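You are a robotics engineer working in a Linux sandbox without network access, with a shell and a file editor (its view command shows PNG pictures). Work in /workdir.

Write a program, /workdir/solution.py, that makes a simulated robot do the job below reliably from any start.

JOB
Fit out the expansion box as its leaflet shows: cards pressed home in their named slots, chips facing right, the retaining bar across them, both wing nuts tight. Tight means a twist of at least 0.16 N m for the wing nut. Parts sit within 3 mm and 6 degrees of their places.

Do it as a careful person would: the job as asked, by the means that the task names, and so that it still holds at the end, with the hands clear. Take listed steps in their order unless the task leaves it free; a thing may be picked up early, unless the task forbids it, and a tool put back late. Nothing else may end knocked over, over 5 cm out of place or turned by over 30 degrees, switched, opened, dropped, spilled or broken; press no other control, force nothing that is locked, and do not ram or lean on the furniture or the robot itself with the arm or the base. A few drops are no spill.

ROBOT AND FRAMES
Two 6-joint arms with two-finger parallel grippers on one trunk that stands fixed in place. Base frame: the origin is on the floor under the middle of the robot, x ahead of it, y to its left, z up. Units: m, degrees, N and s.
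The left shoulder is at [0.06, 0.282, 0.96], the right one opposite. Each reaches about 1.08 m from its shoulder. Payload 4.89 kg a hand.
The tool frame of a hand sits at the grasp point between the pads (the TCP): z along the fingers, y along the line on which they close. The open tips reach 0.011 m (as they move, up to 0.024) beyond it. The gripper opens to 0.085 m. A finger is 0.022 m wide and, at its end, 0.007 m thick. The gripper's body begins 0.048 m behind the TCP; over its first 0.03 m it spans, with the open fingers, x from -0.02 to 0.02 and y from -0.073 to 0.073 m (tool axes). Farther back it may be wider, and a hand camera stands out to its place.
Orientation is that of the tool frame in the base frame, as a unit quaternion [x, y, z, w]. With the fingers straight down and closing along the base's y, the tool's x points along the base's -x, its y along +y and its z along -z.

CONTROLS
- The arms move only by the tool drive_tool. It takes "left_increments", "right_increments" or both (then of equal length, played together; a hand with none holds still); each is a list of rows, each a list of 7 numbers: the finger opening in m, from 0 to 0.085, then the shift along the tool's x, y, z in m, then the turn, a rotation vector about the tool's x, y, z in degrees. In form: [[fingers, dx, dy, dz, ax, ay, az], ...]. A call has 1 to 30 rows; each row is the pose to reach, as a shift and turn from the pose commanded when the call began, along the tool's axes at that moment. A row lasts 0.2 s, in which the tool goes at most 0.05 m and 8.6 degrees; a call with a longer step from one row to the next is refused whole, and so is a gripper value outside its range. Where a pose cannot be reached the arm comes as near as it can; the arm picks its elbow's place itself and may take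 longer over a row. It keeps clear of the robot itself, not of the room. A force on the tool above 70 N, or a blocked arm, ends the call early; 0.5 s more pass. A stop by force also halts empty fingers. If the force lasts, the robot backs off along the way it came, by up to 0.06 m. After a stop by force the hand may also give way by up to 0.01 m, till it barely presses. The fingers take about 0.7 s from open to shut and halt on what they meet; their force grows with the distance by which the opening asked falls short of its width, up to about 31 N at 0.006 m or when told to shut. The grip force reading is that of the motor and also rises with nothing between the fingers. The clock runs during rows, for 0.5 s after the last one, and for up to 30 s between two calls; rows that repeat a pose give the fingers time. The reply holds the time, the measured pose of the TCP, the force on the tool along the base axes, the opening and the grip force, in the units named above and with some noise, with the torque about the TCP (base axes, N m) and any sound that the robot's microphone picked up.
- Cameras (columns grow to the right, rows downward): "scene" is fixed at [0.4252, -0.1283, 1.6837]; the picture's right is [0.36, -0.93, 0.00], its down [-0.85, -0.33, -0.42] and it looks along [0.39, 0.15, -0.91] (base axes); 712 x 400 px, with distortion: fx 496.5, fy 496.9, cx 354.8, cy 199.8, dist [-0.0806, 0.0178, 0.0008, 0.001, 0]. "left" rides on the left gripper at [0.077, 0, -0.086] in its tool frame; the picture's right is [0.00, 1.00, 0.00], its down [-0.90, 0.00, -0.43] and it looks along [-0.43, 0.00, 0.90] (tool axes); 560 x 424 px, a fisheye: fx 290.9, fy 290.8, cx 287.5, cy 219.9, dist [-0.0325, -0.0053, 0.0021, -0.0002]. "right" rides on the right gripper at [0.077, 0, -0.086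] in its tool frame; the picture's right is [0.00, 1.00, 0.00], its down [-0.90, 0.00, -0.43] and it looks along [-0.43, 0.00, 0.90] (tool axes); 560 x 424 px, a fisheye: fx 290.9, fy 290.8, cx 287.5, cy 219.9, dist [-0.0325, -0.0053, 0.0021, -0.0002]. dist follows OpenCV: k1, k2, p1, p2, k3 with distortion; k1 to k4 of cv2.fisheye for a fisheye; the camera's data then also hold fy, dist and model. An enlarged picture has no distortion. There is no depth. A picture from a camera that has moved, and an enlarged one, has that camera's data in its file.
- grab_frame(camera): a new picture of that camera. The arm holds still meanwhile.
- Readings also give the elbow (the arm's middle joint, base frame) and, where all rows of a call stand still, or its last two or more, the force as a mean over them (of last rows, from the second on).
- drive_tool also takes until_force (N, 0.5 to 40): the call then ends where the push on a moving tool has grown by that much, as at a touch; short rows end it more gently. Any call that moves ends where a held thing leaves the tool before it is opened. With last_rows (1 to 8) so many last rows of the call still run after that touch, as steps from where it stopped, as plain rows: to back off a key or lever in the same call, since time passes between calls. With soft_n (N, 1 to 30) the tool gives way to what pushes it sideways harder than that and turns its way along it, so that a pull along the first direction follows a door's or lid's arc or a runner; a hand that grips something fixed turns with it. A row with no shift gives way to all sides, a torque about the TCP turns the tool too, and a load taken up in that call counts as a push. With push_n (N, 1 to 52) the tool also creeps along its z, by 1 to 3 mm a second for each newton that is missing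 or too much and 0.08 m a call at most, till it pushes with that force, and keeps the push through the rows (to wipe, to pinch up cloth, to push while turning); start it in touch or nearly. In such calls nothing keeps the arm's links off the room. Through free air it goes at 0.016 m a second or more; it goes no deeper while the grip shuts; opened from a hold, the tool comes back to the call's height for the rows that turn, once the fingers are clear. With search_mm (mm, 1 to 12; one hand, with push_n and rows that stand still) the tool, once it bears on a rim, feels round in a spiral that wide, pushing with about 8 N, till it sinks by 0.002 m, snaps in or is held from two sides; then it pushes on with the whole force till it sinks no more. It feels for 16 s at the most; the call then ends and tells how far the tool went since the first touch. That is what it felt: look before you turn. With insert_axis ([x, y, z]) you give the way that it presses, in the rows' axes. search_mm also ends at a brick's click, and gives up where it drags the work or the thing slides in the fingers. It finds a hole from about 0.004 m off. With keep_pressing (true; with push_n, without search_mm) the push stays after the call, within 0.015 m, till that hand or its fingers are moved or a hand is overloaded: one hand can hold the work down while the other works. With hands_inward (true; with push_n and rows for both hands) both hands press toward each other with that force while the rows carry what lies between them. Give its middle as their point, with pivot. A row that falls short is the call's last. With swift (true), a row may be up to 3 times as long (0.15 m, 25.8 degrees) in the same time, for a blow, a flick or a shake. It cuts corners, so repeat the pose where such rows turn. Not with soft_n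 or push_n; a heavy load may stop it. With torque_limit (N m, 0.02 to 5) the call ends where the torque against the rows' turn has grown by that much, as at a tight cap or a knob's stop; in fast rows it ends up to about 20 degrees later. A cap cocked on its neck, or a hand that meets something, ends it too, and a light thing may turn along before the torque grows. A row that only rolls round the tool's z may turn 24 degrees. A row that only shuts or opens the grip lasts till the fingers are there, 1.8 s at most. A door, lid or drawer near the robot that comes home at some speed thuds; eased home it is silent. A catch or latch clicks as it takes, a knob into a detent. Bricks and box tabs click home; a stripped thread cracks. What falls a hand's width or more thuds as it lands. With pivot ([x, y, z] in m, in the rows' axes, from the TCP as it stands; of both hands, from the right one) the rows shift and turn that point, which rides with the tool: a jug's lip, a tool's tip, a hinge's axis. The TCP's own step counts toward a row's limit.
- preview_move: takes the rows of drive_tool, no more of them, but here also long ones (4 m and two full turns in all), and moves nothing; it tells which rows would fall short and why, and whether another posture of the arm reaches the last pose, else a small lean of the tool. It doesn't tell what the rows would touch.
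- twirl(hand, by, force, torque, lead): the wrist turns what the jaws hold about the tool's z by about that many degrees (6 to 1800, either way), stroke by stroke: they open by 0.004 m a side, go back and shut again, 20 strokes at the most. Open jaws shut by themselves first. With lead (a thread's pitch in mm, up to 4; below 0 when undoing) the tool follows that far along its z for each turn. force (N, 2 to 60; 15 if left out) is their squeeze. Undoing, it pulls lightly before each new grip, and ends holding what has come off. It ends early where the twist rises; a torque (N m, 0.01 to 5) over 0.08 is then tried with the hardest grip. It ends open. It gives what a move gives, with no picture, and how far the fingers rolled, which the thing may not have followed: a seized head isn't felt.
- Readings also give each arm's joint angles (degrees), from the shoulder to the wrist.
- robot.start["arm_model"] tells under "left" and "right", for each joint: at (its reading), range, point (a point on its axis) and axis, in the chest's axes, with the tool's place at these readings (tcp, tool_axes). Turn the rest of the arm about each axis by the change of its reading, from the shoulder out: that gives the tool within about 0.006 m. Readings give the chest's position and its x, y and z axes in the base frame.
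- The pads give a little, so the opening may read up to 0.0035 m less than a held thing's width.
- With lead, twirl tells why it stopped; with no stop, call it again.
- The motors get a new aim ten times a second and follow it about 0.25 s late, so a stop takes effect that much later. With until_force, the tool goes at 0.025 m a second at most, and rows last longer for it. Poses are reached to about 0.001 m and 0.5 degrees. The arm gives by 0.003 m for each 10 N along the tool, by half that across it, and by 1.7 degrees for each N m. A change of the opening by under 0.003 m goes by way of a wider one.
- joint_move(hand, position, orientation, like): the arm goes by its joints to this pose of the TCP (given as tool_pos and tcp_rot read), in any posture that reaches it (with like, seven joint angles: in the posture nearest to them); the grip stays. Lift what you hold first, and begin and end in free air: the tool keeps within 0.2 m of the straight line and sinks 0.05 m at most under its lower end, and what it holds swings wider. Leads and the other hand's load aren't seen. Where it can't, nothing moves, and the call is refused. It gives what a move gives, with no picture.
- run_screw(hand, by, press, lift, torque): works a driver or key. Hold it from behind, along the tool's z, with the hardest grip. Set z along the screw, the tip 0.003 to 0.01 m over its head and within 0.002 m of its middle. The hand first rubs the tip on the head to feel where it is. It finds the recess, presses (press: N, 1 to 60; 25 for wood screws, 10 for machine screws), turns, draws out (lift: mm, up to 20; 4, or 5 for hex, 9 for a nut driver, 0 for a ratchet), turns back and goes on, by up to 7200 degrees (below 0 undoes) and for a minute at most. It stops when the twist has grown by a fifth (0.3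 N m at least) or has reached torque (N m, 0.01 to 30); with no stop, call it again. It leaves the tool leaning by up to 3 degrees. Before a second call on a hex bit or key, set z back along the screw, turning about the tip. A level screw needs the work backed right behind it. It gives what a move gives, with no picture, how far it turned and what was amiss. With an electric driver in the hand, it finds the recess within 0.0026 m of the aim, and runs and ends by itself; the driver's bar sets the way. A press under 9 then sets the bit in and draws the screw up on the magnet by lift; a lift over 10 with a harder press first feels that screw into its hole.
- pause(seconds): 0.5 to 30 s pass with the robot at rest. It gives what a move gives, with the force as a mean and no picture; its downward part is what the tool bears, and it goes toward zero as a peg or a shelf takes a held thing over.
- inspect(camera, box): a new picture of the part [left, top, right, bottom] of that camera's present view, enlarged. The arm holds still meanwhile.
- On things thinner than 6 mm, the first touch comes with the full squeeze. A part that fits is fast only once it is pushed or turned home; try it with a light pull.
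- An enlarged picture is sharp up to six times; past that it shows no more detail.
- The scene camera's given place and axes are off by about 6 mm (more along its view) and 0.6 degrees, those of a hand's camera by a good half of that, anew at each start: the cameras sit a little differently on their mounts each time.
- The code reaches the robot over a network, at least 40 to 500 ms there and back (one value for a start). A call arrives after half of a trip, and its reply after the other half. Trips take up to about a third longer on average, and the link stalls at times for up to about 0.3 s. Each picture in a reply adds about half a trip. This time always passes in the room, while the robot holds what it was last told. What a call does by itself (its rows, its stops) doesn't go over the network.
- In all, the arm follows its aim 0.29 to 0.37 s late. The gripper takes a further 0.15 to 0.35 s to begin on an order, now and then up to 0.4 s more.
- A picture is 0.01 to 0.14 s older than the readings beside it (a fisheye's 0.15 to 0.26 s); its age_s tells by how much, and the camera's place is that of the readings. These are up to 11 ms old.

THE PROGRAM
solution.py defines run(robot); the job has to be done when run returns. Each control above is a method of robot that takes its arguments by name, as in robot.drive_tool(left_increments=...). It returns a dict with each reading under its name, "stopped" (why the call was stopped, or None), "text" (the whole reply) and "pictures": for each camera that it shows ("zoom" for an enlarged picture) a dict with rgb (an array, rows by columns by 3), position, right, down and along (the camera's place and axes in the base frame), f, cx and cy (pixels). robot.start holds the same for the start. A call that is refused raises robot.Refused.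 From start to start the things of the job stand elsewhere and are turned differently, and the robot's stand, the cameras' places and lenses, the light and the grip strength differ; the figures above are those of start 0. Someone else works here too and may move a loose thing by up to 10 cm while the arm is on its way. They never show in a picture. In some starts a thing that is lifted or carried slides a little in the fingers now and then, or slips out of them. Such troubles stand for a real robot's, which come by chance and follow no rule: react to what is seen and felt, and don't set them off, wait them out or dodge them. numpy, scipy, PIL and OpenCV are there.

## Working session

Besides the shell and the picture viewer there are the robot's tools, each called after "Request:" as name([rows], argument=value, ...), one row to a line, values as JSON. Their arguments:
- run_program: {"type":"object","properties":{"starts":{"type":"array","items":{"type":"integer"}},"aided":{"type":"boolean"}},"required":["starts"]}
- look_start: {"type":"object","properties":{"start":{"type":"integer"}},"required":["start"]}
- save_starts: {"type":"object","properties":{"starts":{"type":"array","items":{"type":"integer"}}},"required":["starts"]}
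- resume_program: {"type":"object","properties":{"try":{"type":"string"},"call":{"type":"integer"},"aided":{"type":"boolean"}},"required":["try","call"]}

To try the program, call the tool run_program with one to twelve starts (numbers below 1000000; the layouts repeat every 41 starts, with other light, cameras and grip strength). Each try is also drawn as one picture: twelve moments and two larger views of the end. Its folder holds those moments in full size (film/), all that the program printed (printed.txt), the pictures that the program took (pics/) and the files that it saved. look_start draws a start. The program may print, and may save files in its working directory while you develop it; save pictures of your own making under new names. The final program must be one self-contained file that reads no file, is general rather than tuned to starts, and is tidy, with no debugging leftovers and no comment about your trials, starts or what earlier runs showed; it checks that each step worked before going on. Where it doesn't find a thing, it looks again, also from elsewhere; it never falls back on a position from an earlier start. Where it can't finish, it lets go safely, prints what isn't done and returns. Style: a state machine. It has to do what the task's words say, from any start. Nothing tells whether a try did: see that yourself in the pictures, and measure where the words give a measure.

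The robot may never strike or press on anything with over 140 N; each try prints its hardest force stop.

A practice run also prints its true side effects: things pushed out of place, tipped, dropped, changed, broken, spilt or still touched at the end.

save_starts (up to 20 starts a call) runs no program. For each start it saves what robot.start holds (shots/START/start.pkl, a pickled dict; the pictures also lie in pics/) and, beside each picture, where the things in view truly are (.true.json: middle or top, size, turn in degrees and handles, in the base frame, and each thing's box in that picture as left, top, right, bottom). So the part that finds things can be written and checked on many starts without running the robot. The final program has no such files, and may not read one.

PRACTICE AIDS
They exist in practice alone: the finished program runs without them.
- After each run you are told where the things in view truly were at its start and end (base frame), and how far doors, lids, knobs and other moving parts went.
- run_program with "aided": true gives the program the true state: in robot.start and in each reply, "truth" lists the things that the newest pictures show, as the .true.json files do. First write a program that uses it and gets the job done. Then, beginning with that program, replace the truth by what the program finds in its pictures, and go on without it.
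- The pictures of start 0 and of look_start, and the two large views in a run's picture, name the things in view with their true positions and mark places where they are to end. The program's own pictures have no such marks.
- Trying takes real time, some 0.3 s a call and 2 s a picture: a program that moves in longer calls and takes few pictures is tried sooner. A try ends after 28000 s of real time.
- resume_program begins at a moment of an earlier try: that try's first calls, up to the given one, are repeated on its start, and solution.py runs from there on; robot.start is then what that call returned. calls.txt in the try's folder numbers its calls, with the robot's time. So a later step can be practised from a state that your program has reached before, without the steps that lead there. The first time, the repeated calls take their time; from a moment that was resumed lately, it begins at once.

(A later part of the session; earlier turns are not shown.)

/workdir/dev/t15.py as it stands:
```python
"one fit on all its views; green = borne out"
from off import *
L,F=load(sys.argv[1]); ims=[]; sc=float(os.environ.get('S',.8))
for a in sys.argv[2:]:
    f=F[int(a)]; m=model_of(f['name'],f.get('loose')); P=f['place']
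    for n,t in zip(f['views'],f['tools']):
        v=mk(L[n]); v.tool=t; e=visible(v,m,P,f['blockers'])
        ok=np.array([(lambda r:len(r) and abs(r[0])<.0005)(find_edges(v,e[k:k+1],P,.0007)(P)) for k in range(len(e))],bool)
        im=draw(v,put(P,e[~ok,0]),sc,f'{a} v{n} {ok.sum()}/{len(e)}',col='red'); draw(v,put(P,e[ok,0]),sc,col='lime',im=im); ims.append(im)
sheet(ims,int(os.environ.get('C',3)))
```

Request:
run_program(starts=[1,10,14,16,24,27,35,37,11,31,6,28], aided=true)

```text
start 1: the program ran to its end; ended at 1134 s after 619 calls; force stops 0; side effects: none; picture: runs/035_start1/film.png
truly, at the start (base frame, m): expansion box middle [0.841, -0.022, 0.8], turned -85.0 degrees; retaining bar middle [0.84, 0.172, 0.759], turned -11.0 degrees; memory card middle [0.797, -0.327, 0.788], turned -93.0 degrees; video card middle [0.804, -0.217, 0.788], turned 87.0 degrees; sound card middle [0.795, -0.363, 0.788], turned -93.0 degrees; disk card middle [0.801, -0.255, 0.788], turned -93.0 degrees; printer card middle [0.799, -0.289, 0.788], turned 87.0 degrees; wing nut middle [0.765, 0.298, 0.748], turned 0.0 degrees; wing nut middle [0.962, 0.296, 0.748], turned -12.0 degrees; bar rest middle [0.84, 0.172, 0.747], turned -101.0 degrees; card holder middle [0.799, -0.29, 0.752], turned -93.0 degrees; microswitch middle [0.633, -0.69, 0.745], turned 70.0 degrees
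truly, at the end (base frame, m): expansion box middle [0.84, -0.022, 0.8], turned -84.0 degrees; retaining bar middle [0.849, -0.021, 0.849], turned -84.0 degrees; memory card middle [0.842, 0.05, 0.801], turned -84.0 degrees; video card middle [0.845, 0.015, 0.801], turned -85.0 degrees; sound card middle [0.849, -0.021, 0.801], turned -85.0 degrees; disk card middle [0.852, -0.057, 0.801], turned -85.0 degrees; printer card middle [0.855, -0.093, 0.801], turned -84.0 degrees; wing nut middle [0.839, 0.082, 0.861], turned -122.0 degrees; wing nut middle [0.859, -0.125, 0.861], turned -124.0 degrees; folded club t-shirt middle [0.582, 0.588, 0.771], turned -89.0 degrees; folded club t-shirt middle [0.585, 0.592, 0.75], turned -91.0 degrees
0 troubles; left: [] [1134.0, 619] 103 views 1156s real

start 10: the program ran to its end; ended at 1090 s after 660 calls; force stops 0; side effects: none; picture: runs/035_start10/film.png
truly, at the start (base frame, m): expansion box middle [0.826, 0.021, 0.8], turned 105.0 degrees; retaining bar middle [0.885, 0.228, 0.759], turned -1.0 degrees; memory card middle [0.898, -0.339, 0.788], turned -77.0 degrees; video card middle [0.874, -0.231, 0.788], turned 103.0 degrees; sound card middle [0.906, -0.374, 0.788], turned -77.0 degrees; disk card middle [0.882, -0.269, 0.788], turned -77.0 degrees; printer card middle [0.89, -0.301, 0.788], turned 103.0 degrees; wing nut middle [0.737, 0.302, 0.748], turned 90.0 degrees; wing nut middle [0.97, 0.328, 0.748], turned -79.0 degrees; bar rest middle [0.885, 0.228, 0.747], turned -91.0 degrees
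truly, at the end (base frame, m): expansion box middle [0.826, 0.021, 0.8], turned 104.0 degrees; retaining bar middle [0.817, 0.019, 0.849], turned -76.0 degrees; memory card middle [0.836, -0.051, 0.801], turned 104.0 degrees; video card middle [0.827, -0.016, 0.801], turned 104.0 degrees; sound card middle [0.818, 0.019, 0.801], turned 104.0 degrees; disk card middle [0.809, 0.054, 0.801], turned 104.0 degrees; printer card middle [0.8, 0.089, 0.801], turned 105.0 degrees; wing nut middle [0.792, 0.12, 0.861], turned 69.0 degrees; wing nut middle [0.844, -0.082, 0.861], turned -111.0 degrees; folded club t-shirt middle [0.582, 0.638, 0.771], turned -89.0 degrees; folded club t-shirt middle [0.585, 0.642, 0.75], turned -91.0 degrees; microswitch middle [0.633, -0.64, 0.745], turned 70.0 degrees
1 troubles; left: [] [1089.6, 660] 110 views 1172s real

start 14: the program ran to its end; ended at 1084 s after 660 calls; force stops 0; side effects: none; picture: runs/035_start14/film.png
truly, at the start (base frame, m): expansion box middle [0.72, -0.013, 0.8], turned -101.0 degrees; retaining bar middle [0.755, 0.182, 0.759], turned 2.0 degrees; memory card middle [0.748, -0.325, 0.788], turned -52.0 degrees; video card middle [0.68, -0.238, 0.788], turned 128.0 degrees; sound card middle [0.77, -0.353, 0.788], turned -52.0 degrees; disk card middle [0.703, -0.268, 0.788], turned -52.0 degrees; printer card middle [0.724, -0.295, 0.788], turned 128.0 degrees; wing nut middle [0.7, 0.361, 0.748], turned 136.0 degrees; wing nut middle [0.941, 0.268, 0.748], turned -31.0 degrees; card holder middle [0.725, -0.296, 0.752], turned -52.0 degrees; bar rest middle [0.755, 0.182, 0.747], turned -88.0 degrees; expansion box leaflet middle [0.918, -0.132, 0.889], turned -92.0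 degrees; microswitch middle [0.533, -0.69, 0.745], turned 70.0 degrees; stick shaft middle [0.699, -0.755, 0.788], turned -90.0 degrees; gate plate middle [0.659, -0.755, 0.761], turned -90.0 degrees
truly, at the end (base frame, m): expansion box middle [0.72, -0.013, 0.8], turned -102.0 degrees; retaining bar middle [0.728, -0.015, 0.849], turned -102.0 degrees; memory card middle [0.743, 0.056, 0.801], turned -102.0 degrees; video card middle [0.736, 0.02, 0.801], turned -102.0 degrees; sound card middle [0.728, -0.015, 0.801], turned -101.0 degrees; disk card middle [0.721, -0.05, 0.801], turned -101.0 degrees; printer card middle [0.714, -0.086, 0.801], turned -101.0 degrees; wing nut middle [0.749, 0.087, 0.861], turned -141.0 degrees; wing nut middle [0.708, -0.117, 0.861], turned -70.0 degrees; folded club t-shirt middle [0.482, 0.588, 0.771], turned -89.0 degrees; folded club t-shirt middle [0.485, 0.592, 0.75], turned -91.0 degrees; card holder middle [0.725, -0.296, 0.752], turned -52.0 degrees
1 troubles; left: [] [1083.9, 660] 108 views 1166s real

start 16: the program ran to its end; ended at 1770 s after 971 calls; force stops 0; side effects: none; picture: runs/035_start16/film.png
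truly, at the start (base frame, m): expansion box middle [0.783, -0.029, 0.8], turned -89.0 degrees; retaining bar middle [0.803, 0.155, 0.759], turned -1.0 degrees; memory card middle [0.85, -0.316, 0.788], turned -80.0 degrees; video card middle [0.831, -0.207, 0.788], turned 100.0 degrees; sound card middle [0.857, -0.351, 0.788], turned -80.0 degrees; disk card middle [0.838, -0.245, 0.788], turned -80.0 degrees; printer card middle [0.844, -0.278, 0.788], turned 100.0 degrees; wing nut middle [0.769, 0.227, 0.748], turned 16.0 degrees; wing nut middle [0.983, 0.166, 0.748], turned -49.0 degrees; bar rest middle [0.803, 0.155, 0.747], turned -91.0 degrees; card holder middle [0.844, -0.279, 0.752], turned -80.0 degrees
truly, at the end (base frame, m): expansion box middle [0.783, -0.03, 0.8], turned -89.0 degrees; retaining bar middle [0.791, -0.03, 0.849], turned -89.0 degrees; memory card middle [0.79, 0.043, 0.801], turned -89.0 degrees; video card middle [0.791, 0.007, 0.801], turned -89.0 degrees; sound card middle [0.792, -0.029, 0.801], turned -89.0 degrees; disk card middle [0.792, -0.065, 0.801], turned -89.0 degrees; printer card middle [0.793, -0.101, 0.801], turned -89.0 degrees; wing nut middle [0.794, -0.133, 0.861], turned 52.0 degrees; wing nut middle [0.79, 0.075, 0.861], turned -54.0 degrees; folded club t-shirt middle [0.532, 0.588, 0.771], turned -89.0 degrees; folded club t-shirt middle [0.535, 0.592, 0.75], turned -91.0 degrees
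5 troubles; left: [] [1769.8, 971] 186 views 1852s real

start 24: the program ran to its end; ended at 1111 s after 690 calls; force stops 0; side effects: none; picture: runs/035_start24/film.png
truly, at the start (base frame, m): expansion box middle [0.856, 0.043, 0.8], turned -102.0 degrees; retaining bar middle [0.858, 0.311, 0.759], turned 6.0 degrees; memory card middle [0.802, -0.25, 0.788], turned -97.0 degrees; video card middle [0.815, -0.141, 0.788], turned 83.0 degrees; sound card middle [0.798, -0.286, 0.788], turned -97.0 degrees; disk card middle [0.811, -0.179, 0.788], turned -97.0 degrees; printer card middle [0.807, -0.212, 0.788], turned 83.0 degrees; wing nut middle [0.776, 0.441, 0.748], turned 21.0 degrees; wing nut middle [0.936, 0.431, 0.748], turned -36.0 degrees; card holder middle [0.806, -0.214, 0.752], turned -97.0 degrees; microswitch middle [0.633, -0.589, 0.745], turned 70.0 degrees; bar rest middle [0.858, 0.311, 0.747], turned -84.0 degrees; stick shaft middle [0.799, -0.655, 0.788], turned -90.0 degrees; gate plate middle [0.759, -0.655, 0.761], turned -90.0 degrees; microswitch middle [0.685, -0.651, 0.745], turned 10.0 degrees; microswitch middle [0.624, -0.658, 0.745], turned -165.0 degrees
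truly, at the end (base frame, m): expansion box middle [0.856, 0.042, 0.8], turned -102.0 degrees; retaining bar middle [0.863, 0.04, 0.849], turned -102.0 degrees; memory card middle [0.879, 0.111, 0.801], turned -102.0 degrees; video card middle [0.871, 0.076, 0.801], turned -101.0 degrees; sound card middle [0.864, 0.04, 0.801], turned -102.0 degrees; disk card middle [0.857, 0.005, 0.801], turned -102.0 degrees; printer card middle [0.849, -0.03, 0.801], turned -101.0 degrees; wing nut middle [0.885, 0.142, 0.861], turned 82.0 degrees; wing nut middle [0.843, -0.061, 0.861], turned -128.0 degrees; microswitch middle [0.633, -0.589, 0.745], turned 70.0 degrees; folded club t-shirt middle [0.582, 0.688, 0.771], turned -89.0 degrees
1 troubles; left: [] [1110.5, 690] 114 views 1238s real

start 27: the program ran to its end; ended at 1096 s after 707 calls; force stops 0; side effects: none; picture: runs/035_start27/film.png
truly, at the start (base frame, m): expansion box middle [0.878, -0.003, 0.8], turned -93.0 degrees; retaining bar middle [0.893, 0.249, 0.759], turned -12.0 degrees; memory card middle [0.785, -0.312, 0.788], turned -106.0 degrees; video card middle [0.816, -0.206, 0.788], turned 74.0 degrees; sound card middle [0.775, -0.347, 0.788], turned -106.0 degrees; disk card middle [0.805, -0.243, 0.788], turned -106.0 degrees; printer card middle [0.796, -0.276, 0.788], turned 74.0 degrees; wing nut middle [0.947, 0.406, 0.748], turned -21.0 degrees; wing nut middle [0.769, 0.348, 0.748], turned -85.0 degrees; card holder middle [0.795, -0.277, 0.752], turned -106.0 degrees; microswitch middle [0.633, -0.64, 0.745], turned 70.0 degrees
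truly, at the end (base frame, m): expansion box middle [0.876, -0.003, 0.8], turned -93.0 degrees; retaining bar middle [0.884, -0.002, 0.849], turned -93.0 degrees; memory card middle [0.888, 0.069, 0.801], turned -92.0 degrees; video card middle [0.886, 0.033, 0.801], turned -92.0 degrees; sound card middle [0.885, -0.003, 0.801], turned -92.0 degrees; disk card middle [0.883, -0.039, 0.801], turned -93.0 degrees; printer card middle [0.881, -0.075, 0.801], turned -93.0 degrees; wing nut middle [0.88, -0.107, 0.861], turned -115.0 degrees; wing nut middle [0.889, 0.101, 0.861], turned -117.0 degrees; folded club t-shirt middle [0.582, 0.638, 0.771], turned -89.0 degrees; folded club t-shirt middle [0.585, 0.642, 0.75], turned -91.0 degrees
0 troubles; left: [] [1096.4, 707] 109 views 1205s real

start 35: the program ran to its end; ended at 1113 s after 667 calls; force stops 0; side effects: none; picture: runs/035_start35/film.png
truly, at the start (base frame, m): expansion box middle [0.823, 0.15, 0.8], turned -85.0 degrees; retaining bar middle [0.808, 0.355, 0.759], turned -20.0 degrees; memory card middle [0.853, -0.17, 0.788], turned -101.0 degrees; video card middle [0.873, -0.061, 0.788], turned 79.0 degrees; sound card middle [0.846, -0.205, 0.788], turned -101.0 degrees; disk card middle [0.866, -0.099, 0.788], turned -101.0 degrees; printer card middle [0.86, -0.132, 0.788], turned 79.0 degrees; wing nut middle [0.852, 0.451, 0.748], turned 110.0 degrees; wing nut middle [1.02, 0.466, 0.748], turned 142.0 degrees; bar rest middle [0.808, 0.355, 0.747], turned -110.0 degrees; card holder middle [0.86, -0.133, 0.752], turned -101.0 degrees
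truly, at the end (base frame, m): expansion box middle [0.823, 0.15, 0.8], turned -85.0 degrees; retaining bar middle [0.831, 0.151, 0.849], turned 95.0 degrees; memory card middle [0.824, 0.222, 0.801], turned -85.0 degrees; video card middle [0.828, 0.186, 0.801], turned -85.0 degrees; sound card middle [0.831, 0.151, 0.801], turned -85.0 degrees; disk card middle [0.834, 0.115, 0.801], turned -85.0 degrees; printer card middle [0.838, 0.079, 0.801], turned -84.0 degrees; wing nut middle [0.821, 0.254, 0.861], turned 40.0 degrees; wing nut middle [0.841, 0.047, 0.861], turned 130.0 degrees; microswitch middle [0.633, -0.54, 0.745], turned 70.0 degrees; microswitch middle [0.624, -0.609, 0.745], turned -165.0 degrees
1 troubles; left: [] [1112.9, 667] 112 views 1224s real

start 37: the program ran to its end; ended at 1007 s after 640 calls; force stops 0; side effects: none; picture: runs/035_start37/film.png
truly, at the start (base frame, m): expansion box middle [0.776, 0.096, 0.8], turned -91.0 degrees; retaining bar middle [0.798, 0.277, 0.759], turned -12.0 degrees; memory card middle [0.79, -0.193, 0.788], turned -89.0 degrees; video card middle [0.787, -0.082, 0.788], turned 91.0 degrees; sound card middle [0.79, -0.229, 0.788], turned -89.0 degrees; disk card middle [0.788, -0.121, 0.788], turned -89.0 degrees; printer card middle [0.789, -0.154, 0.788], turned 91.0 degrees; wing nut middle [0.77, 0.409, 0.748], turned 170.0 degrees; wing nut middle [0.957, 0.448, 0.748], turned 177.0 degrees; bar rest middle [0.798, 0.277, 0.747], turned -102.0 degrees; card holder middle [0.789, -0.156, 0.752], turned -89.0 degrees; expansion box leaflet middle [0.984, 0.064, 0.889], turned -89.0 degrees; microswitch middle [0.583, -0.54, 0.745], turned 70.0 degrees
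truly, at the end (base frame, m): expansion box middle [0.775, 0.096, 0.8], turned -91.0 degrees; retaining bar middle [0.784, 0.096, 0.849], turned -91.0 degrees; memory card middle [0.785, 0.168, 0.801], turned -91.0 degrees; video card middle [0.784, 0.132, 0.801], turned -90.0 degrees; sound card middle [0.784, 0.096, 0.801], turned -90.0 degrees; disk card middle [0.783, 0.06, 0.801], turned -90.0 degrees; printer card middle [0.783, 0.024, 0.801], turned -91.0 degrees; wing nut middle [0.785, 0.2, 0.861], turned 37.0 degrees; wing nut middle [0.783, -0.008, 0.861], turned 126.0 degrees; microswitch middle [0.583, -0.54, 0.745], turned 70.0 degrees; microswitch middle [0.574, -0.609, 0.745], turned -165.0 degrees; microswitch middle [0.635, -0.601, 0.745], turned 10.0 degrees
0 troubles; left: [] [1007.2, 640] 105 views 1107s real

start 11: the program ran to its end; ended at 1599 s after 919 calls; force stops 0; side effects: xb nut0 is still touched; picture: runs/035_start11/film.png
truly, at the start (base frame, m): expansion box middle [0.789, 0.1, 0.8], turned -65.0 degrees; retaining bar middle [0.812, 0.352, 0.759], turned -10.0 degrees; memory card middle [0.792, -0.234, 0.788], turned -84.0 degrees; video card middle [0.781, -0.124, 0.788], turned 96.0 degrees; sound card middle [0.796, -0.27, 0.788], turned -84.0 degrees; disk card middle [0.785, -0.162, 0.788], turned -84.0 degrees; printer card middle [0.788, -0.196, 0.788], turned 96.0 degrees; wing nut middle [0.743, 0.432, 0.748], turned -69.0 degrees; wing nut middle [0.983, 0.366, 0.748], turned 23.0 degrees; card holder middle [0.789, -0.197, 0.752], turned -84.0 degrees
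truly, at the end (base frame, m): expansion box middle [0.79, 0.101, 0.8], turned -65.0 degrees; retaining bar middle [0.797, 0.104, 0.849], turned -65.0 degrees; memory card middle [0.767, 0.17, 0.801], turned -65.0 degrees; video card middle [0.782, 0.137, 0.801], turned -65.0 degrees; sound card middle [0.797, 0.104, 0.801], turned -65.0 degrees; disk card middle [0.813, 0.072, 0.801], turned -65.0 degrees; printer card middle [0.828, 0.039, 0.801], turned -65.0 degrees; wing nut middle [0.136, 0.082, 0.06], turned -16.0 degrees; wing nut middle [0.753, 0.199, 0.861], turned -85.0 degrees; microswitch middle [0.583, -0.54, 0.745], turned 70.0 degrees; microswitch middle [0.574, -0.609, 0.745], turned -165.0 degrees; microswitch middle [0.635, -0.601, 0.745], turned 10.0 degrees
5 troubles; left: ['right wing nut'] [1599.1, 919] 204 views 1753s real

start 31: the program ran to its end; ended at 1401 s after 747 calls; force stops 0; side effects: none; picture: runs/035_start31/film.png
truly, at the start (base frame, m): expansion box middle [0.799, 0.144, 0.8], turned 88.0 degrees; retaining bar middle [0.863, 0.352, 0.759], turned -14.0 degrees; memory card middle [0.859, -0.23, 0.788], turned -69.0 degrees; video card middle [0.82, -0.127, 0.788], turned 111.0 degrees; sound card middle [0.872, -0.263, 0.788], turned -69.0 degrees; disk card middle [0.833, -0.163, 0.788], turned -69.0 degrees; printer card middle [0.845, -0.194, 0.788], turned 111.0 degrees; wing nut middle [0.824, 0.424, 0.748], turned 14.0 degrees; wing nut middle [0.864, 0.461, 0.748], turned 5.0 degrees; bar rest middle [0.863, 0.352, 0.747], turned -104.0 degrees; card holder middle [0.846, -0.195, 0.752], turned -69.0 degrees; microswitch middle [0.633, -0.54, 0.745], turned 70.0 degrees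; expansion box leaflet middle [1.008, 0.064, 0.889], turned -91.0 degrees; microswitch middle [0.624, -0.609, 0.745], turned -165.0 degrees; microswitch middle [0.685, -0.601, 0.745], turned 10.0 degrees
truly, at the end (base frame, m): expansion box middle [0.799, 0.144, 0.8], turned 88.0 degrees; retaining bar middle [0.79, 0.145, 0.849], turned -93.0 degrees; memory card middle [0.787, 0.073, 0.801], turned 88.0 degrees; video card middle [0.789, 0.109, 0.801], turned 88.0 degrees; sound card middle [0.79, 0.145, 0.801], turned 88.0 degrees; disk card middle [0.792, 0.181, 0.801], turned 88.0 degrees; printer card middle [0.793, 0.217, 0.801], turned 88.0 degrees; wing nut middle [0.795, 0.249, 0.861], turned 45.0 degrees; wing nut middle [0.786, 0.041, 0.861], turned -133.0 degrees; folded club t-shirt middle [0.582, 0.738, 0.771], turned -89.0 degrees; microswitch middle [0.633, -0.54, 0.745], turned 70.0 degrees; folded club t-shirt middle [0.585, 0.742, 0.75], turned -91.0 degrees; microswitch middle [0.624, -0.609, 0.745], turned -165.0 degrees
1 troubles; left: [] [1401.2, 747] 118 views 1410s real

start 6: the program ran to its end; ended at 983 s after 601 calls; force stops 0; side effects: none; picture: runs/035_start6/film.png
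truly, at the start (base frame, m): expansion box middle [0.51, -0.491, 0.8], turned -139.0 degrees; retaining bar middle [0.723, -0.364, 0.759], turned -49.0 degrees; memory card middle [0.263, -0.713, 0.788], turned -140.0 degrees; video card middle [0.347, -0.642, 0.788], turned 40.0 degrees; sound card middle [0.235, -0.736, 0.788], turned -140.0 degrees; disk card middle [0.318, -0.666, 0.788], turned -140.0 degrees; printer card middle [0.292, -0.688, 0.788], turned 40.0 degrees; wing nut middle [0.643, -0.226, 0.748], turned -46.0 degrees; wing nut middle [0.728, -0.201, 0.748], turned -110.0 degrees; stick shaft middle [-0.04, -0.957, 0.788], turned -135.0 degrees; card holder middle [0.291, -0.689, 0.752], turned -140.0 degrees; gate plate middle [-0.068, -0.929, 0.761], turned -135.0 degrees; parts rest middle [-0.055, -0.942, 0.749], turned -135.0 degrees
truly, at the end (base frame, m): expansion box middle [0.51, -0.491, 0.8], turned -140.0 degrees; retaining bar middle [0.516, -0.497, 0.849], turned -140.0 degrees; memory card middle [0.571, -0.45, 0.801], turned -140.0 degrees; video card middle [0.543, -0.474, 0.801], turned -139.0 degrees; sound card middle [0.516, -0.497, 0.801], turned -140.0 degrees; disk card middle [0.488, -0.52, 0.801], turned -139.0 degrees; printer card middle [0.461, -0.544, 0.801], turned -139.0 degrees; wing nut middle [0.595, -0.43, 0.861], turned -153.0 degrees; wing nut middle [0.437, -0.564, 0.861], turned 178.0 degrees; card holder middle [0.291, -0.689, 0.752], turned -140.0 degrees; stick shaft middle [-0.04, -0.957, 0.788], turned -135.0 degrees; gate plate middle [-0.068, -0.929, 0.761], turned -135.0 degrees
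0 troubles; left: [] [982.5, 601] 97 views 1097s real

start 28: the program ran to its end; ended at 1074 s after 676 calls; force stops 0; side effects: none; picture: runs/035_start28/film.png
truly, at the start (base frame, m): expansion box middle [0.46, -0.527, 0.8], turned -123.0 degrees; retaining bar middle [0.588, -0.374, 0.759], turned -67.0 degrees; memory card middle [0.187, -0.723, 0.788], turned -153.0 degrees; video card middle [0.285, -0.673, 0.788], turned 27.0 degrees; sound card middle [0.155, -0.74, 0.788], turned -153.0 degrees; disk card middle [0.251, -0.691, 0.788], turned -153.0 degrees; printer card middle [0.221, -0.706, 0.788], turned 27.0 degrees; wing nut middle [0.599, -0.255, 0.748], turned -85.0 degrees; wing nut middle [0.729, -0.358, 0.748], turned -90.0 degrees; card holder middle [0.22, -0.706, 0.752], turned -153.0 degrees; expansion box leaflet middle [0.546, -0.709, 0.889], turned -134.0 degrees; folded club t-shirt middle [0.721, 0.11, 0.771], turned -134.0 degrees
truly, at the end (base frame, m): expansion box middle [0.46, -0.527, 0.8], turned -123.0 degrees; retaining bar middle [0.467, -0.532, 0.849], turned 57.0 degrees; memory card middle [0.506, -0.471, 0.801], turned -123.0 degrees; video card middle [0.486, -0.501, 0.801], turned -123.0 degrees; sound card middle [0.467, -0.532, 0.801], turned -123.0 degrees; disk card middle [0.447, -0.562, 0.801], turned -123.0 degrees; printer card middle [0.428, -0.593, 0.801], turned -123.0 degrees; wing nut middle [0.523, -0.444, 0.861], turned -164.0 degrees; wing nut middle [0.41, -0.619, 0.861], turned -178.0 degrees; card holder middle [0.22, -0.706, 0.752], turned -153.0 degrees; stick shaft middle [-0.075, -0.993, 0.788], turned -135.0 degrees
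0 troubles; left: [] [1073.8, 676] 100 views 1191s real
```

```bash
cd /workdir/runs; for s in 11 16 10 14 24 35 31; do echo == $s; grep -v "is in place\|find_box\|survey\|finish" 035_start$s/dev.txt | cut -c1-230; done
```

```text
== 11
158s c109 grasp memory card right firm w12 at [  0.0   3.6 -21.5] lean 15 cost 0.30 world lean 15 9s
446s c308 hand_over printer card right
446s c308 meeting [800.7  73.4 993.8] tilt 45 makeshift w4 at [ -0.0 -33.0 -55.5] lean 90 cost 0.29 gap 18 1s
466s c318 take True width 5.9/4.5 [-3.2 -0.5  0.1]
475s c321 hand_over printer card left
475s c321 meeting [800.8  72.1 993.1] tilt 48 firm w12 at [  0.0   1.7 -27.9] lean 5 cost 0.10 gap 18 3s
486s c327 fit56 v77 hand_over/measure_held/measure right printer card share 0.92 moved [-2.2 -2.4  2.2] [ 2.1 -0.1  0.4] err [ 0.5 -2.3  1.3] yaw -0.4 tilt 45.3/47
618s c422 grasp left wing nut left firm w33 at [-0.0 -6.1  7.1] lean 40 cost 0.00 world lean 40 1s
845s c554 the left wing nut is tight at 0.28 N m
874s c571 stopped: stopped in row 13 (left hand): the held thing left the tool; the commanded pose is now the measured one
874s c571 heard: thud, thud
874s c571 TROUBLE carry the right wing nut slipped out of the left hand
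901s c593 LOOSE fit88 v106-108 wing nut share 0.00 at [785.8 249.6 739.9] err [ 31.6  13.4 -80.2] yaw 57.9 tilt 76.6/0 4s
922s c603 LOOSE fit96 v109-111 wing nut share 0.13 at [ 919.2 -402.4  743.6] err [ 144.0 -616.5  -70.3] yaw -84.0 tilt 132.0/0 7s
947s c615 LOOSE fit104 v113-115 wing nut share 0.32 at [1017.5 -107.3  744.0] err [ 242.7 -315.6  -88.6] yaw 80.5 tilt 167.5/0 8s
972s c623 NOT FOUND right wing nut [{'name': 'wing nut', 'centre': [0.136, 0.082, 0.061], 'size': [0.033, 0.013, 0.017], 'yaw': -15.0, 'tilt': 69, 'foot_top_z': [0.041, 0.08]}, {'name': 'wing nut', 'centre': [0.753, 0.199, 0.861],
1000s c642 LOOSE fit112 v121-123 wing nut share 0.00 at [785.7 248.6 739.8] err [ 45.3  11.0 -90.5] yaw 46.0 tilt 100.6/0 6s
1027s c655 LOOSE fit120 v125-127 wing nut share 0.27 at [1018.2 -107.2  743.7] err [ 237.8 -318.0  -80.3] yaw -67.2 tilt 103.7/0 9s
1054s c663 NOT FOUND right wing nut [{'name': 'wing nut', 'centre': [0.136, 0.082, 0.061], 'size': [0.033, 0.013, 0.017], 'yaw': -15.0, 'tilt': 69, 'foot_top_z': [0.041, 0.08]}, {'name': 'wing nut', 'centre': [0.753, 0.199, 0.861]
1054s c663 TROUBLE find_part the right wing nut is not to be found
1079s c681 LOOSE fit128 v132-134 wing nut share 0.17 at [1030.2  307.9  741.1] err [236.7 114.6 -85.9] yaw 13.8 tilt 91.2/0 6s
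1107s c694 LOOSE fit136 v136-138 wing nut share 0.11 at [ 916.8 -404.2  743.6] err [ 130.1 -623.5  -72.9] yaw 66.7 tilt 118.4/0 8s
1133s c706 LOOSE fit144 v140-142 wing nut share 0.28 at [1025.9 -106.3  742.7] err [ 242.8 -316.1  -82.7] yaw -89.2 tilt 153.9/0 8s
1161s c714 NOT FOUND right wing nut [{'name': 'wing nut', 'centre': [0.136, 0.082, 0.061], 'size': [0.033, 0.013, 0.017], 'yaw': -15.0, 'tilt': 69, 'foot_top_z': [0.041, 0.08]}, {'name': 'wing nut', 'centre': [0.753, 0.199, 0.861]
1195s c734 LOOSE fit152 v148-150 wing nut share 0.12 at [ 919.5 -401.8  740.0] err [ 131.0 -621.5  -76.6] yaw -80.0 tilt 109.7/0 11s
1224s c746 LOOSE fit160 v152-154 wing nut share 0.28 at [1026.2 -106.3  741.9] err [ 245.5 -314.5  -90.7] yaw -83.3 tilt 157.9/0 8s
1251s c754 NOT FOUND right wing nut [{'name': 'wing nut', 'centre': [0.136, 0.082, 0.06], 'size': [0.033, 0.013, 0.017], 'yaw': -15.0, 'tilt': 69, 'foot_top_z': [0.041, 0.08]}, {'name': 'wing nut', 'centre': [0.753, 0.199, 0.861],
1251s c754 TROUBLE find_part the right wing nut is not to be found
1291s c779 LOOSE fit168 v161-163 wing nut share 0.26 at [1019.9 -106.7  744.3] err [ 239.2 -317.5  -74.0] yaw 53.8 tilt 81.6/0 10s
1320s c787 NOT FOUND right wing nut [{'name': 'wing nut', 'centre': [0.136, 0.082, 0.06], 'size': [0.033, 0.013, 0.017], 'yaw': -15.0, 'tilt': 69, 'foot_top_z': [0.041, 0.08]}, {'name': 'wing nut', 'centre': [0.753, 0.199, 0.861],
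1343s c803 LOOSE fit176 v168-170 wing nut share 0.31 at [1027.1  308.1  742.5] err [240.9 113.8 -76.4] yaw 89.5 tilt 134.4/0 5s
1372s c817 LOOSE fit184 v172-174 wing nut share 0.13 at [ 914.9 -402.2  744.2] err [ 139.9 -622.1  -73.5] yaw 87.0 tilt 111.5/0 8s
1398s c829 LOOSE fit192 v176-178 wing nut share 0.28 at [1018.3 -107.1  743.7] err [ 241.9 -315.7  -82.7] yaw -87.0 tilt 145.7/0 8s
1425s c837 NOT FOUND right wing nut [{'name': 'wing nut', 'centre': [0.136, 0.082, 0.06], 'size': [0.033, 0.013, 0.017], 'yaw': -15.0, 'tilt': 69, 'foot_top_z': [0.041, 0.08]}, {'name': 'wing nut', 'centre': [0.753, 0.199, 0.861],
1425s c837 TROUBLE find_part the right wing nut is not to be found
1461s c859 LOOSE fit200 v184-186 wing nut share 0.12 at [ 914.4 -401.5  742.4] err [ 142.2 -621.8  -70.6] yaw 86.1 tilt 107.2/0 12s
1491s c871 LOOSE fit208 v188-190 wing nut share 0.25 at [1024.8 -105.6  741.4] err [ 237.7 -312.8  -77.4] yaw 77.0 tilt 160.0/0 5s
1514s c879 NOT FOUND right wing nut [{'name': 'wing nut', 'centre': [0.136, 0.082, 0.06], 'size': [0.033, 0.013, 0.017], 'yaw': -16.0, 'tilt': 69, 'foot_top_z': [0.041, 0.08]}, {'name': 'wing nut', 'centre': [0.753, 0.199, 0.861],
1551s c902 LOOSE fit216 v197-199 wing nut share 0.37 at [1018.0 -107.4  744.1] err [ 241.2 -318.6  -79.6] yaw 84.3 tilt 139.0/0 5s
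1566s c908 LOOSE fit224 v197-201 wing nut share 0.30 at [ 994.1 -119.6  781.2] err [ 233.3 -314.1  -71.3] yaw 70.6 tilt 133.3/0 8s
1593s c916 NOT FOUND right wing nut [{'name': 'wing nut', 'centre': [0.136, 0.082, 0.06], 'size': [0.033, 0.013, 0.017], 'yaw': -16.0, 'tilt': 69, 'foot_top_z': [0.041, 0.08]}, {'name': 'wing nut', 'centre': [0.753, 0.199, 0.861],
1593s c916 TROUBLE find_part the right wing nut is not to be found
1596s c918 give_up right wing nut right
== 16
162s c108 grasp memory card right firm w12 at [  0.0   1.2 -21.9] lean 5 cost 0.30 world lean 5 19s
488s c326 stopped: stopped in row 7 (left hand): the held thing left the tool; the commanded pose is now the measured one
488s c326 TROUBLE carry the retaining bar slipped out of the left hand
507s c342 LOOSE fit70 v83-85 retaining bar share 0.44 at [797.5  95.4 750.2] err [ 1.8 -1.7  5.0] yaw -1.8 tilt 63.1/90 19s
528s c348 LOOSE fit78 v83-87 retaining bar share 0.60 at [809.8  96.3 755.0] err [ 1.9 -3.3  1.6] yaw -0.1 tilt 67.1/90 18s
528s c348 NO GRASP retaining bar [[-0.99637, 0.02973, 0.07977, 0.81024], [-0.08505, -0.3879, -0.91777, 0.09104], [0.00366, -0.92122, 0.38902, 0.7532], [0.0, 0.0, 0.0, 1.0]]
528s c348 TROUBLE pick the retaining bar lies where no hand can grasp it
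564s c362 LOOSE fit86 v89-91 retaining bar share 0.41 at [792.6  95.8 748.0] err [ 2.1 -3.6  2.5] yaw -0.2 tilt 63.0/90 10s
583s c368 LOOSE fit94 v89-93 retaining bar share 0.66 at [810.1  94.4 752.5] err [ 3.0 -1.0  0.7] yaw -0.1 tilt 79.1/90 16s
583s c368 grasp retaining bar left makeshift w8 at [73.0  7.0 -4.0] lean 90 cost 0.88 world lean 11 2s
606s c371 fit95 v94 _run_code/pick/measure left retaining bar share 0.98 moved [-0.2  2.0 -0.1] [ 0.0  0.0 -0.1] err [ 2.8 -0.6  2.6] yaw -0.1 tilt 79.1/90
623s c382 take False width 24.1/8.0 [-0.3  0.0 -0.2]
623s c382 TROUBLE pick the retaining bar was not gripped
640s c397 LOOSE fit103 v96-98 retaining bar share 0.71 at [788.8  96.1 747.0] err [ 3.9 -1.1  0.4] yaw -0.5 tilt 79.0/90 11s
640s c397 grasp retaining bar left makeshift w8 at [73.0  7.0 -4.0] lean 90 cost 0.88 world lean 11 3s
660s c400 fit104 v99 _run_code/pick/measure left retaining bar share 0.98 moved [-0.5  1.8 -0.3] [ 0.0  0.0 -0.2] err [ 3.3 -0.6  2.1] yaw -0.5 tilt 79.0/90
673s c408 take False width 24.1/8.0 [-0.3 -0.1  0.2]
673s c408 TROUBLE pick the retaining bar was not gripped
690s c423 LOOSE fit112 v101-103 retaining bar share 0.60 at [788.3  95.6 746.4] err [-2.0 -1.3  0.1] yaw -0.1 tilt 79.4/90 10s
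690s c423 grasp retaining bar left makeshift w8 at [73.0  7.0 -4.0] lean 90 cost 0.88 world lean 11 3s
708s c426 fit113 v104 _run_code/pick/measure left retaining bar share 0.92 moved [-0.2  2.1  0.1] [ 0.1  0.0 -0.1] err [-2.2 -1.0  2.3] yaw -0.1 tilt 79.5/90
724s c437 take False width 24.0/8.0 [ 0.2 -0.2 -0.0]
724s c437 TROUBLE pick the retaining bar was not gripped
742s c452 LOOSE fit121 v106-108 retaining bar share 0.31 at [791.7  93.8 748.7] err [-94.4 103.8 226.8] yaw -7.2 tilt 68.7/90 5s
758s c458 LOOSE fit129 v106-110 retaining bar share 0.28 at [714.6 198.8 976.8] err [-244.5  118.0  406.6] yaw 39.4 tilt 42.5/90 5s
771s c461 fit130 v111 search/search/examine_bar left retaining bar share 0.82 moved [ 3.3  0.2 -0.1] [-1.3 -0.1  0.3] err [21.0 -4.4  9.2] yaw -0.5 tilt 1.3/90
774s c464 fit131 v112 search/search/examine_bar left retaining bar share 0.57 moved [-13.2   1.2   0.1] [1.0 0.6 0.3] err [88.6 -0.9  8.8] yaw -0.9 tilt 1.1/90
790s c476 LOOSE fit139 v114-116 retaining bar share 0.45 at [882.9  90.8 745.0] err [-1.9  2.8 14.8] yaw -0.4 tilt 66.5/90 7s
806s c482 LOOSE fit147 v114-118 retaining bar share 0.44 at [807.1  97.8 764.8] err [-24.7  -1.9   0.2] yaw -0.6 tilt 79.6/90 13s
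827s c485 fit148 v119 search/search/examine_bar left retaining bar share 0.59 moved [ 4.3 -2.3 -1.5] [-1.1  1.5  0.2] err [-4.4 -6.3  5.8] yaw -0.6 tilt 1.8/90
841s c492 fit149 v121 search/search/examine_bar right retaining bar share 0.52 moved [18.2  1.3 -1.2] [-0.9 -0.3  0.1] err [  -3.0 -383.4    8.1] yaw -82.6 tilt 1.0/90
845s c495 fit150 v122 search/search/examine_bar right retaining bar share 0.27 moved [-0.3  0.3  1.5] [-0.1  0.3  0.2] err [  -4.9 -365.9   10.9] yaw -82.7 tilt 0.3/90
854s c501 fit151 v124 search/search/examine_bar right retaining bar share 0.96 moved [ 17.3 -14.0   1.0] [-0.5 -1.3 -4.2] err [ 127.3 -282.9    9.0] yaw 87.9 tilt 1.4/90
874s c514 LOOSE fit159 v126-128 retaining bar share 0.27 at [1007.4   91.1  748.3] err [62.6  2.5  0.3] yaw -0.6 tilt 85.5/90 9s
892s c520 LOOSE fit167 v126-130 retaining bar share 0.33 at [871.6  97.5 750.3] err [-59.2  12.3 138.3] yaw 32.0 tilt 80.5/90 7s
909s c523 fit168 v131 search/search/examine_bar left retaining bar share 0.36 moved [-7.2  3.4 -0.2] [-0.0 -0.2 -0.2] err [-138.3  365.2    9.6] yaw -3.0 tilt 0.2/90
912s c526 fit169 v132 search/search/examine_bar left retaining bar share 0.35 moved [-3.5  3.4  0.6] [ 0.0  1.0 -0.0] err [-87.1 365.7   9.5] yaw -3.1 tilt 1.0/90
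927s c533 fit170 v134 search/search/examine_bar right retaining bar share 0.66 moved [-0.4 -1.3 -1.1] [-0.6 -0.1 -0.1] err [ 231.8 -543.3    6.5] yaw 87.2 tilt 0.6/90
930s c536 fit171 v135 search/search/examine_bar right retaining bar share 0.60 moved [-0.9 -0.5 -0.5] [-0.5 -0.1  0.5] err [ 230.6 -605.9    7.2] yaw 87.2 tilt 0.5/90
930s c536 NOT FOUND retaining bar [{'name': 'retaining bar', 'centre': [0.809, 0.095, 0.75], 'size': [0.228, 0.02, 0.008], 'yaw': 3.0, 'tilt': 90, 'foot_top_z': [0.74, 0.76]}]
954s c549 LOOSE fit179 v137-139 retaining bar share 0.35 at [779.0 469.3 751.9] err [-116.5  462.0  240.8] yaw 73.7 tilt 62.3/90 7s
971s c555 LOOSE fit187 v137-141 retaining bar share 0.13 at [692.5 557.0 990.8] err [-55.8 369.7 208.2] yaw -40.9 tilt 53.7/90 17s
1003s c564 LOOSE fit195 v142-144 retaining bar share 0.29 at [988.8 484.9 755.3] err [ 30.7 477.4 240.5] yaw -51.9 tilt 55.0/90 5s
1019s c570 LOOSE fit203 v142-146 retaining bar share 0.29 at [839.7 572.4 990.5] err [ 35.9 375.1 255.6] yaw 68.4 tilt 65.3/90 8s
1036s c573 fit204 v147 search/search/examine_bar left retaining bar share 0.48 moved [-5.5 -3.4 -0.8] [ 0.0 -1.1 -0.2] err [231.0 152.1   7.8] yaw 86.8 tilt 1.1/90
1039s c576 fit205 v148 search/search/examine_bar left retaining bar share 0.47 moved [ 9.4 -7.5  0.4] [-0.1 -0.4 -0.0] err [228.8 187.2   9.1] yaw 87.4 tilt 0.4/90
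1054s c588 LOOSE fit213 v150-152 retaining bar share 0.55 at [881.6  90.7 745.3] err [-0.7  0.9 -0.3] yaw -0.6 tilt 87.9/90 12s
1076s c594 LOOSE fit221 v150-154 retaining bar share 0.44 at [808.3  95.9 749.7] err [-12.4  -0.7   7.6] yaw 0.1 tilt 57.5/90 14s
1104s c603 LOOSE fit229 v155-157 retaining bar share 0.44 at [1015.8   98.5  746.0] err [92.6  7.6 11.0] yaw -0.7 tilt 67.1/90 11s
1127s c609 LOOSE fit237 v155-159 retaining bar share 0.60 at [901.6 102.6 761.0] err [-1.9  0.3  0.8] yaw -0.7 tilt 86.0/90 15s
1127s c609 grasp retaining bar left makeshift w8 at [73.0  4.0 -4.0] lean 90 cost 0.80 world lean 4 3s
1153s c612 fit238 v160 _run_code/pick/measure left retaining bar share 1.00 moved [-0.9  1.7  0.2] [ 0.1  0.1 -0.3] err [-2.8  0.2  2.5] yaw -0.6 tilt 86.1/90
1165s c621 take True width 7.8/8.0 [-0.3 -0.0  0.1]
1168s c623 hand_over retaining bar left
1168s c623 meeting [791.7 -32.2 928.2] tilt 45 firm w20 at [  0.0   0.0 -13.0] lean 0 cost 0.00 gap 18 3s
1180s c629 fit239 v162 hand_over/measure_held/measure right retaining bar share 0.85 moved [ 3.0 -3.3 -0.5] [ 0.4 -0.2  1.2] err [-0.3 -0.1  0.3] yaw -0.3 tilt 45.7/132
1180s c629 hand_over retaining bar left
1185s c630 meeting [791.9 -32.3 935.8] tilt 47 firm w20 at [ -7.7   0.0 -10.9] lean 15 cost 0.00 gap 18 3s
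1520s c825 the left wing nut is tight at 0.25 N m
1763s c968 the right wing nut is tight at 0.24 N m
== 10
172s c110 grasp memory card right firm w12 at [  0.0   0.0 -22.0] lean 0 cost 0.30 world lean 1 17s
538s c341 TROUBLE pick the retaining bar slipped out of the left hand
559s c358 LOOSE fit70 v84-86 retaining bar share 0.84 at [865.1 228.5 750.0] err [-0.1 -0.5  0.0] yaw -0.1 tilt 0.5/0 9s
850s c522 the left wing nut is tight at 0.26 N m
1083s c657 the right wing nut is tight at 0.27 N m
== 14
124s c77 fit15 v25 search/examine_card/read_card right disk card share 0.87 moved [-0.0 -0.0 -0.3] [-0.0 -0.0 -0.0] err [ 1.2 -1.6 -0.6] yaw 0.1 tilt 0.0/2
168s c108 grasp memory card right firm w12 at [  0.0   0.0 -22.0] lean 0 cost 0.30 world lean 1 27s
328s c210 fit41 v57 carry/measure_held/measure left sound card share 0.77 moved [  0.2   0.4 -11.3] [-0.3 -0.1 -0.1] err [-0.4 -0.4 -0.2] yaw -0.4 tilt 0.4/0
573s c370 take False width 45.9/33.0 [-0.0 -0.1  0.3]
573s c370 TROUBLE pick the left wing nut was not gripped
592s c385 LOOSE fit80 v93-95 wing nut share 0.98 at [778.3 356.3 739.9] err [-0.3 -0.1  0.7] yaw 0.3 tilt 0.8/0 12s
844s c525 the left wing nut is tight at 0.26 N m
1076s c657 the right wing nut is tight at 0.28 N m
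== 24
162s c108 grasp memory card right firm w12 at [  0.0   4.0 -14.9] lean 30 cost 0.60 world lean 30 30s
249s c161 hand_over video card right
249s c161 meeting [865.8  10.8 994.3] tilt 45 makeshift w4 at [ -0.0 -33.0 -55.5] lean 90 cost 0.29 gap 18 6s
265s c168 fit31 v47 hand_over/measure_held/measure left video card share 0.94 moved [ 0.1  1.1 -8.7] [-2.4  0.4 -0.1] err [0.2 0.6 0.6] yaw -0.8 tilt 47.4/47
265s c168 hand_over video card right
270s c169 meeting [865.5  10.1 993.9] tilt 46 makeshift w4 at [ -0.0 -33.0 -55.5] lean 90 cost 0.29 gap 18 2s
291s c184 take True width 5.7/4.5 [-2.0 -0.1  0.5]
299s c187 hand_over video card left
299s c187 meeting [856.3   4.5 980.8] tilt 61 firm w12 at [  0.0  10.6 -30.7] lean 25 cost 0.00 gap 18 4s
311s c193 fit33 v51 hand_over/measure_held/measure right video card share 0.89 moved [-2.6  3.9 -0.2] [ 0.2 -0.4  0.2] err [ 1.1  0.7 -3.0] yaw 0.1 tilt 60.4/60
619s c404 fit75 v97 _run_code/pick/measure left wing nut share 0.12 moved [-0.2  4.0  0.0] [ 0.0 -0.1  7.0] err [19.8 71.6  0.8] yaw 21.7 tilt 0.1/0
619s c404 TROUBLE pick the left wing nut is not where it was
639s c419 LOOSE fit83 v99-101 wing nut share 0.97 at [757.8 371.3 741.3] err [-0.3 -0.2  0.3] yaw -0.5 tilt 0.7/0 10s
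871s c553 the left wing nut is tight at 0.26 N m
1103s c687 the right wing nut is tight at 0.25 N m
== 35
166s c107 grasp memory card left firm w12 at [  0.0  10.0 -25.3] lean 30 cost 0.10 world lean 30 15s
302s c191 grasp sound card right firm w12 at [  0.0  10.0 -25.3] lean 30 cost 0.10 world lean 30 1s
429s c273 hand_over printer card right
429s c273 meeting [823.9 118.5 985.7] tilt 50 makeshift w4 at [ -0.0 -33.0 -55.5] lean 90 cost 0.29 gap 18 4s
459s c289 take True width 5.1/4.5 [-2.2 -0.5 -0.0]
468s c292 hand_over printer card left
468s c292 meeting [838.6 109.4 971.1] tilt 78 firm w12 at [  0.0   5.2 -27.3] lean 15 cost 0.10 gap 18 4s
614s c375 fit74 v95 _run_code/pick/measure left wing nut share 0.06 moved [-2.0 -0.7 -0.1] [ 0.0 -0.1 -4.3] err [-65.4  63.6  -0.5] yaw -7.3 tilt 0.1/0
614s c375 TROUBLE pick the left wing nut is not where it was
632s c390 LOOSE fit82 v97-99 wing nut share 0.95 at [920.3 384.1 741.2] err [-0.7 -0.7  0.5] yaw 0.1 tilt 0.9/0 8s
880s c535 the left wing nut is tight at 0.24 N m
1105s c664 the right wing nut is tight at 0.25 N m
== 31
196s c108 grasp memory card right firm w12 at [ -0.0  -1.7 -27.9] lean 5 cost 0.10 world lean 5 23s
377s c207 hand_over sound card right
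377s c207 meeting [796.3 115.0 994.4] tilt 45 makeshift w4 at [ -0.0 -33.0 -55.5] lean 90 cost 0.29 gap 18 3s
390s c213 fit39 v56 hand_over/measure_held/measure left sound card share 0.92 moved [ 0.1  2.8 -7.1] [3.4 0.3 0.1] err [ 0.2 -0.2 -0.5] yaw 0.1 tilt 41.7/41
390s c213 hand_over sound card right
395s c214 meeting [795.9 115.9 994.8] tilt 43 makeshift w4 at [ -0.0 -33.0 -55.5] lean 90 cost 0.29 gap 18 3s
422s c229 take True width 5.5/4.5 [-2.6 -0.4  0.2]
432s c232 hand_over sound card left
432s c232 meeting [795.5 119.2 995.6] tilt 37 firm w12 at [ -0.0  -6.5 -32.1] lean 15 cost 0.00 gap 18 4s
444s c238 fit41 v60 hand_over/measure_held/measure right sound card share 0.98 moved [-2.0  2.6  1.4] [-0.6  0.1  0.0] err [ 0.8 -3.4  0.8] yaw -0.5 tilt 38.4/39
476s c256 fit44 v63 carry/measure_held/measure left sound card share 0.77 moved [-0.1 -1.1 -7.6] [-0.1  0.0 -0.1] err [-0.1  0.3 -0.6] yaw -0.1 tilt 0.1/0
551s c300 hand_over disk card right
551s c300 meeting [796.0 115.1 994.4] tilt 45 makeshift w4 at [ -0.0 -33.0 -55.5] lean 90 cost 0.29 gap 18 1s
577s c313 take True width 5.5/4.5 [-2.2 -0.6  0.4]
587s c316 hand_over disk card left
587s c316 meeting [794.9 120.7 995.7] tilt 35 firm w12 at [ -0.0  -8.6 -31.5] lean 20 cost 0.00 gap 18 2s
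599s c322 fit51 v73 hand_over/measure_held/measure right disk card share 0.96 moved [-2.3  1.1  2.0] [ 0.0 -0.0  0.1] err [ 0.8 -2.9  1.0] yaw -0.2 tilt 35.0/35
671s c364 grasp printer card right firm w12 at [ -0.0 -10.0 -25.3] lean 30 cost 0.10 world lean 30 1s
826s c451 fit77 v101 _run_code/pick/measure left wing nut share 0.00 moved [0.0 0.0 0.0] [ 0.0  0.0 -0.0] err [39.5 36.7  0.7] yaw -9.4 tilt 0.0/0
826s c451 TROUBLE pick the left wing nut is not where it was
850s c466 LOOSE fit85 v103-105 wing nut share 0.93 at [911.6 506.9 741.6] err [ 0.4 -0.4  0.7] yaw 0.1 tilt 0.3/0 9s
1121s c603 the left wing nut is tight at 0.29 N m
1393s c744 the right wing nut is tight at 0.27 N m
```

```bash
cd /workdir/dev; S=0.7 C=5 python3 t15.py 035_start16 78 103 237; grep -n "" /workdir/runs/035_start11/calls.txt | sed -n 566,573p | cut -c1-400
```

```text
566:566 863.3 s drive_tool
567:567 866.0 s drive_tool
568:568 868.1 s drive_tool
569:569 869.5 s drive_tool
570:570 870.4 s drive_tool
571:571 873.6 s drive_tool
572:572 874.7 s pause
573:573 876.0 s drive_tool
```

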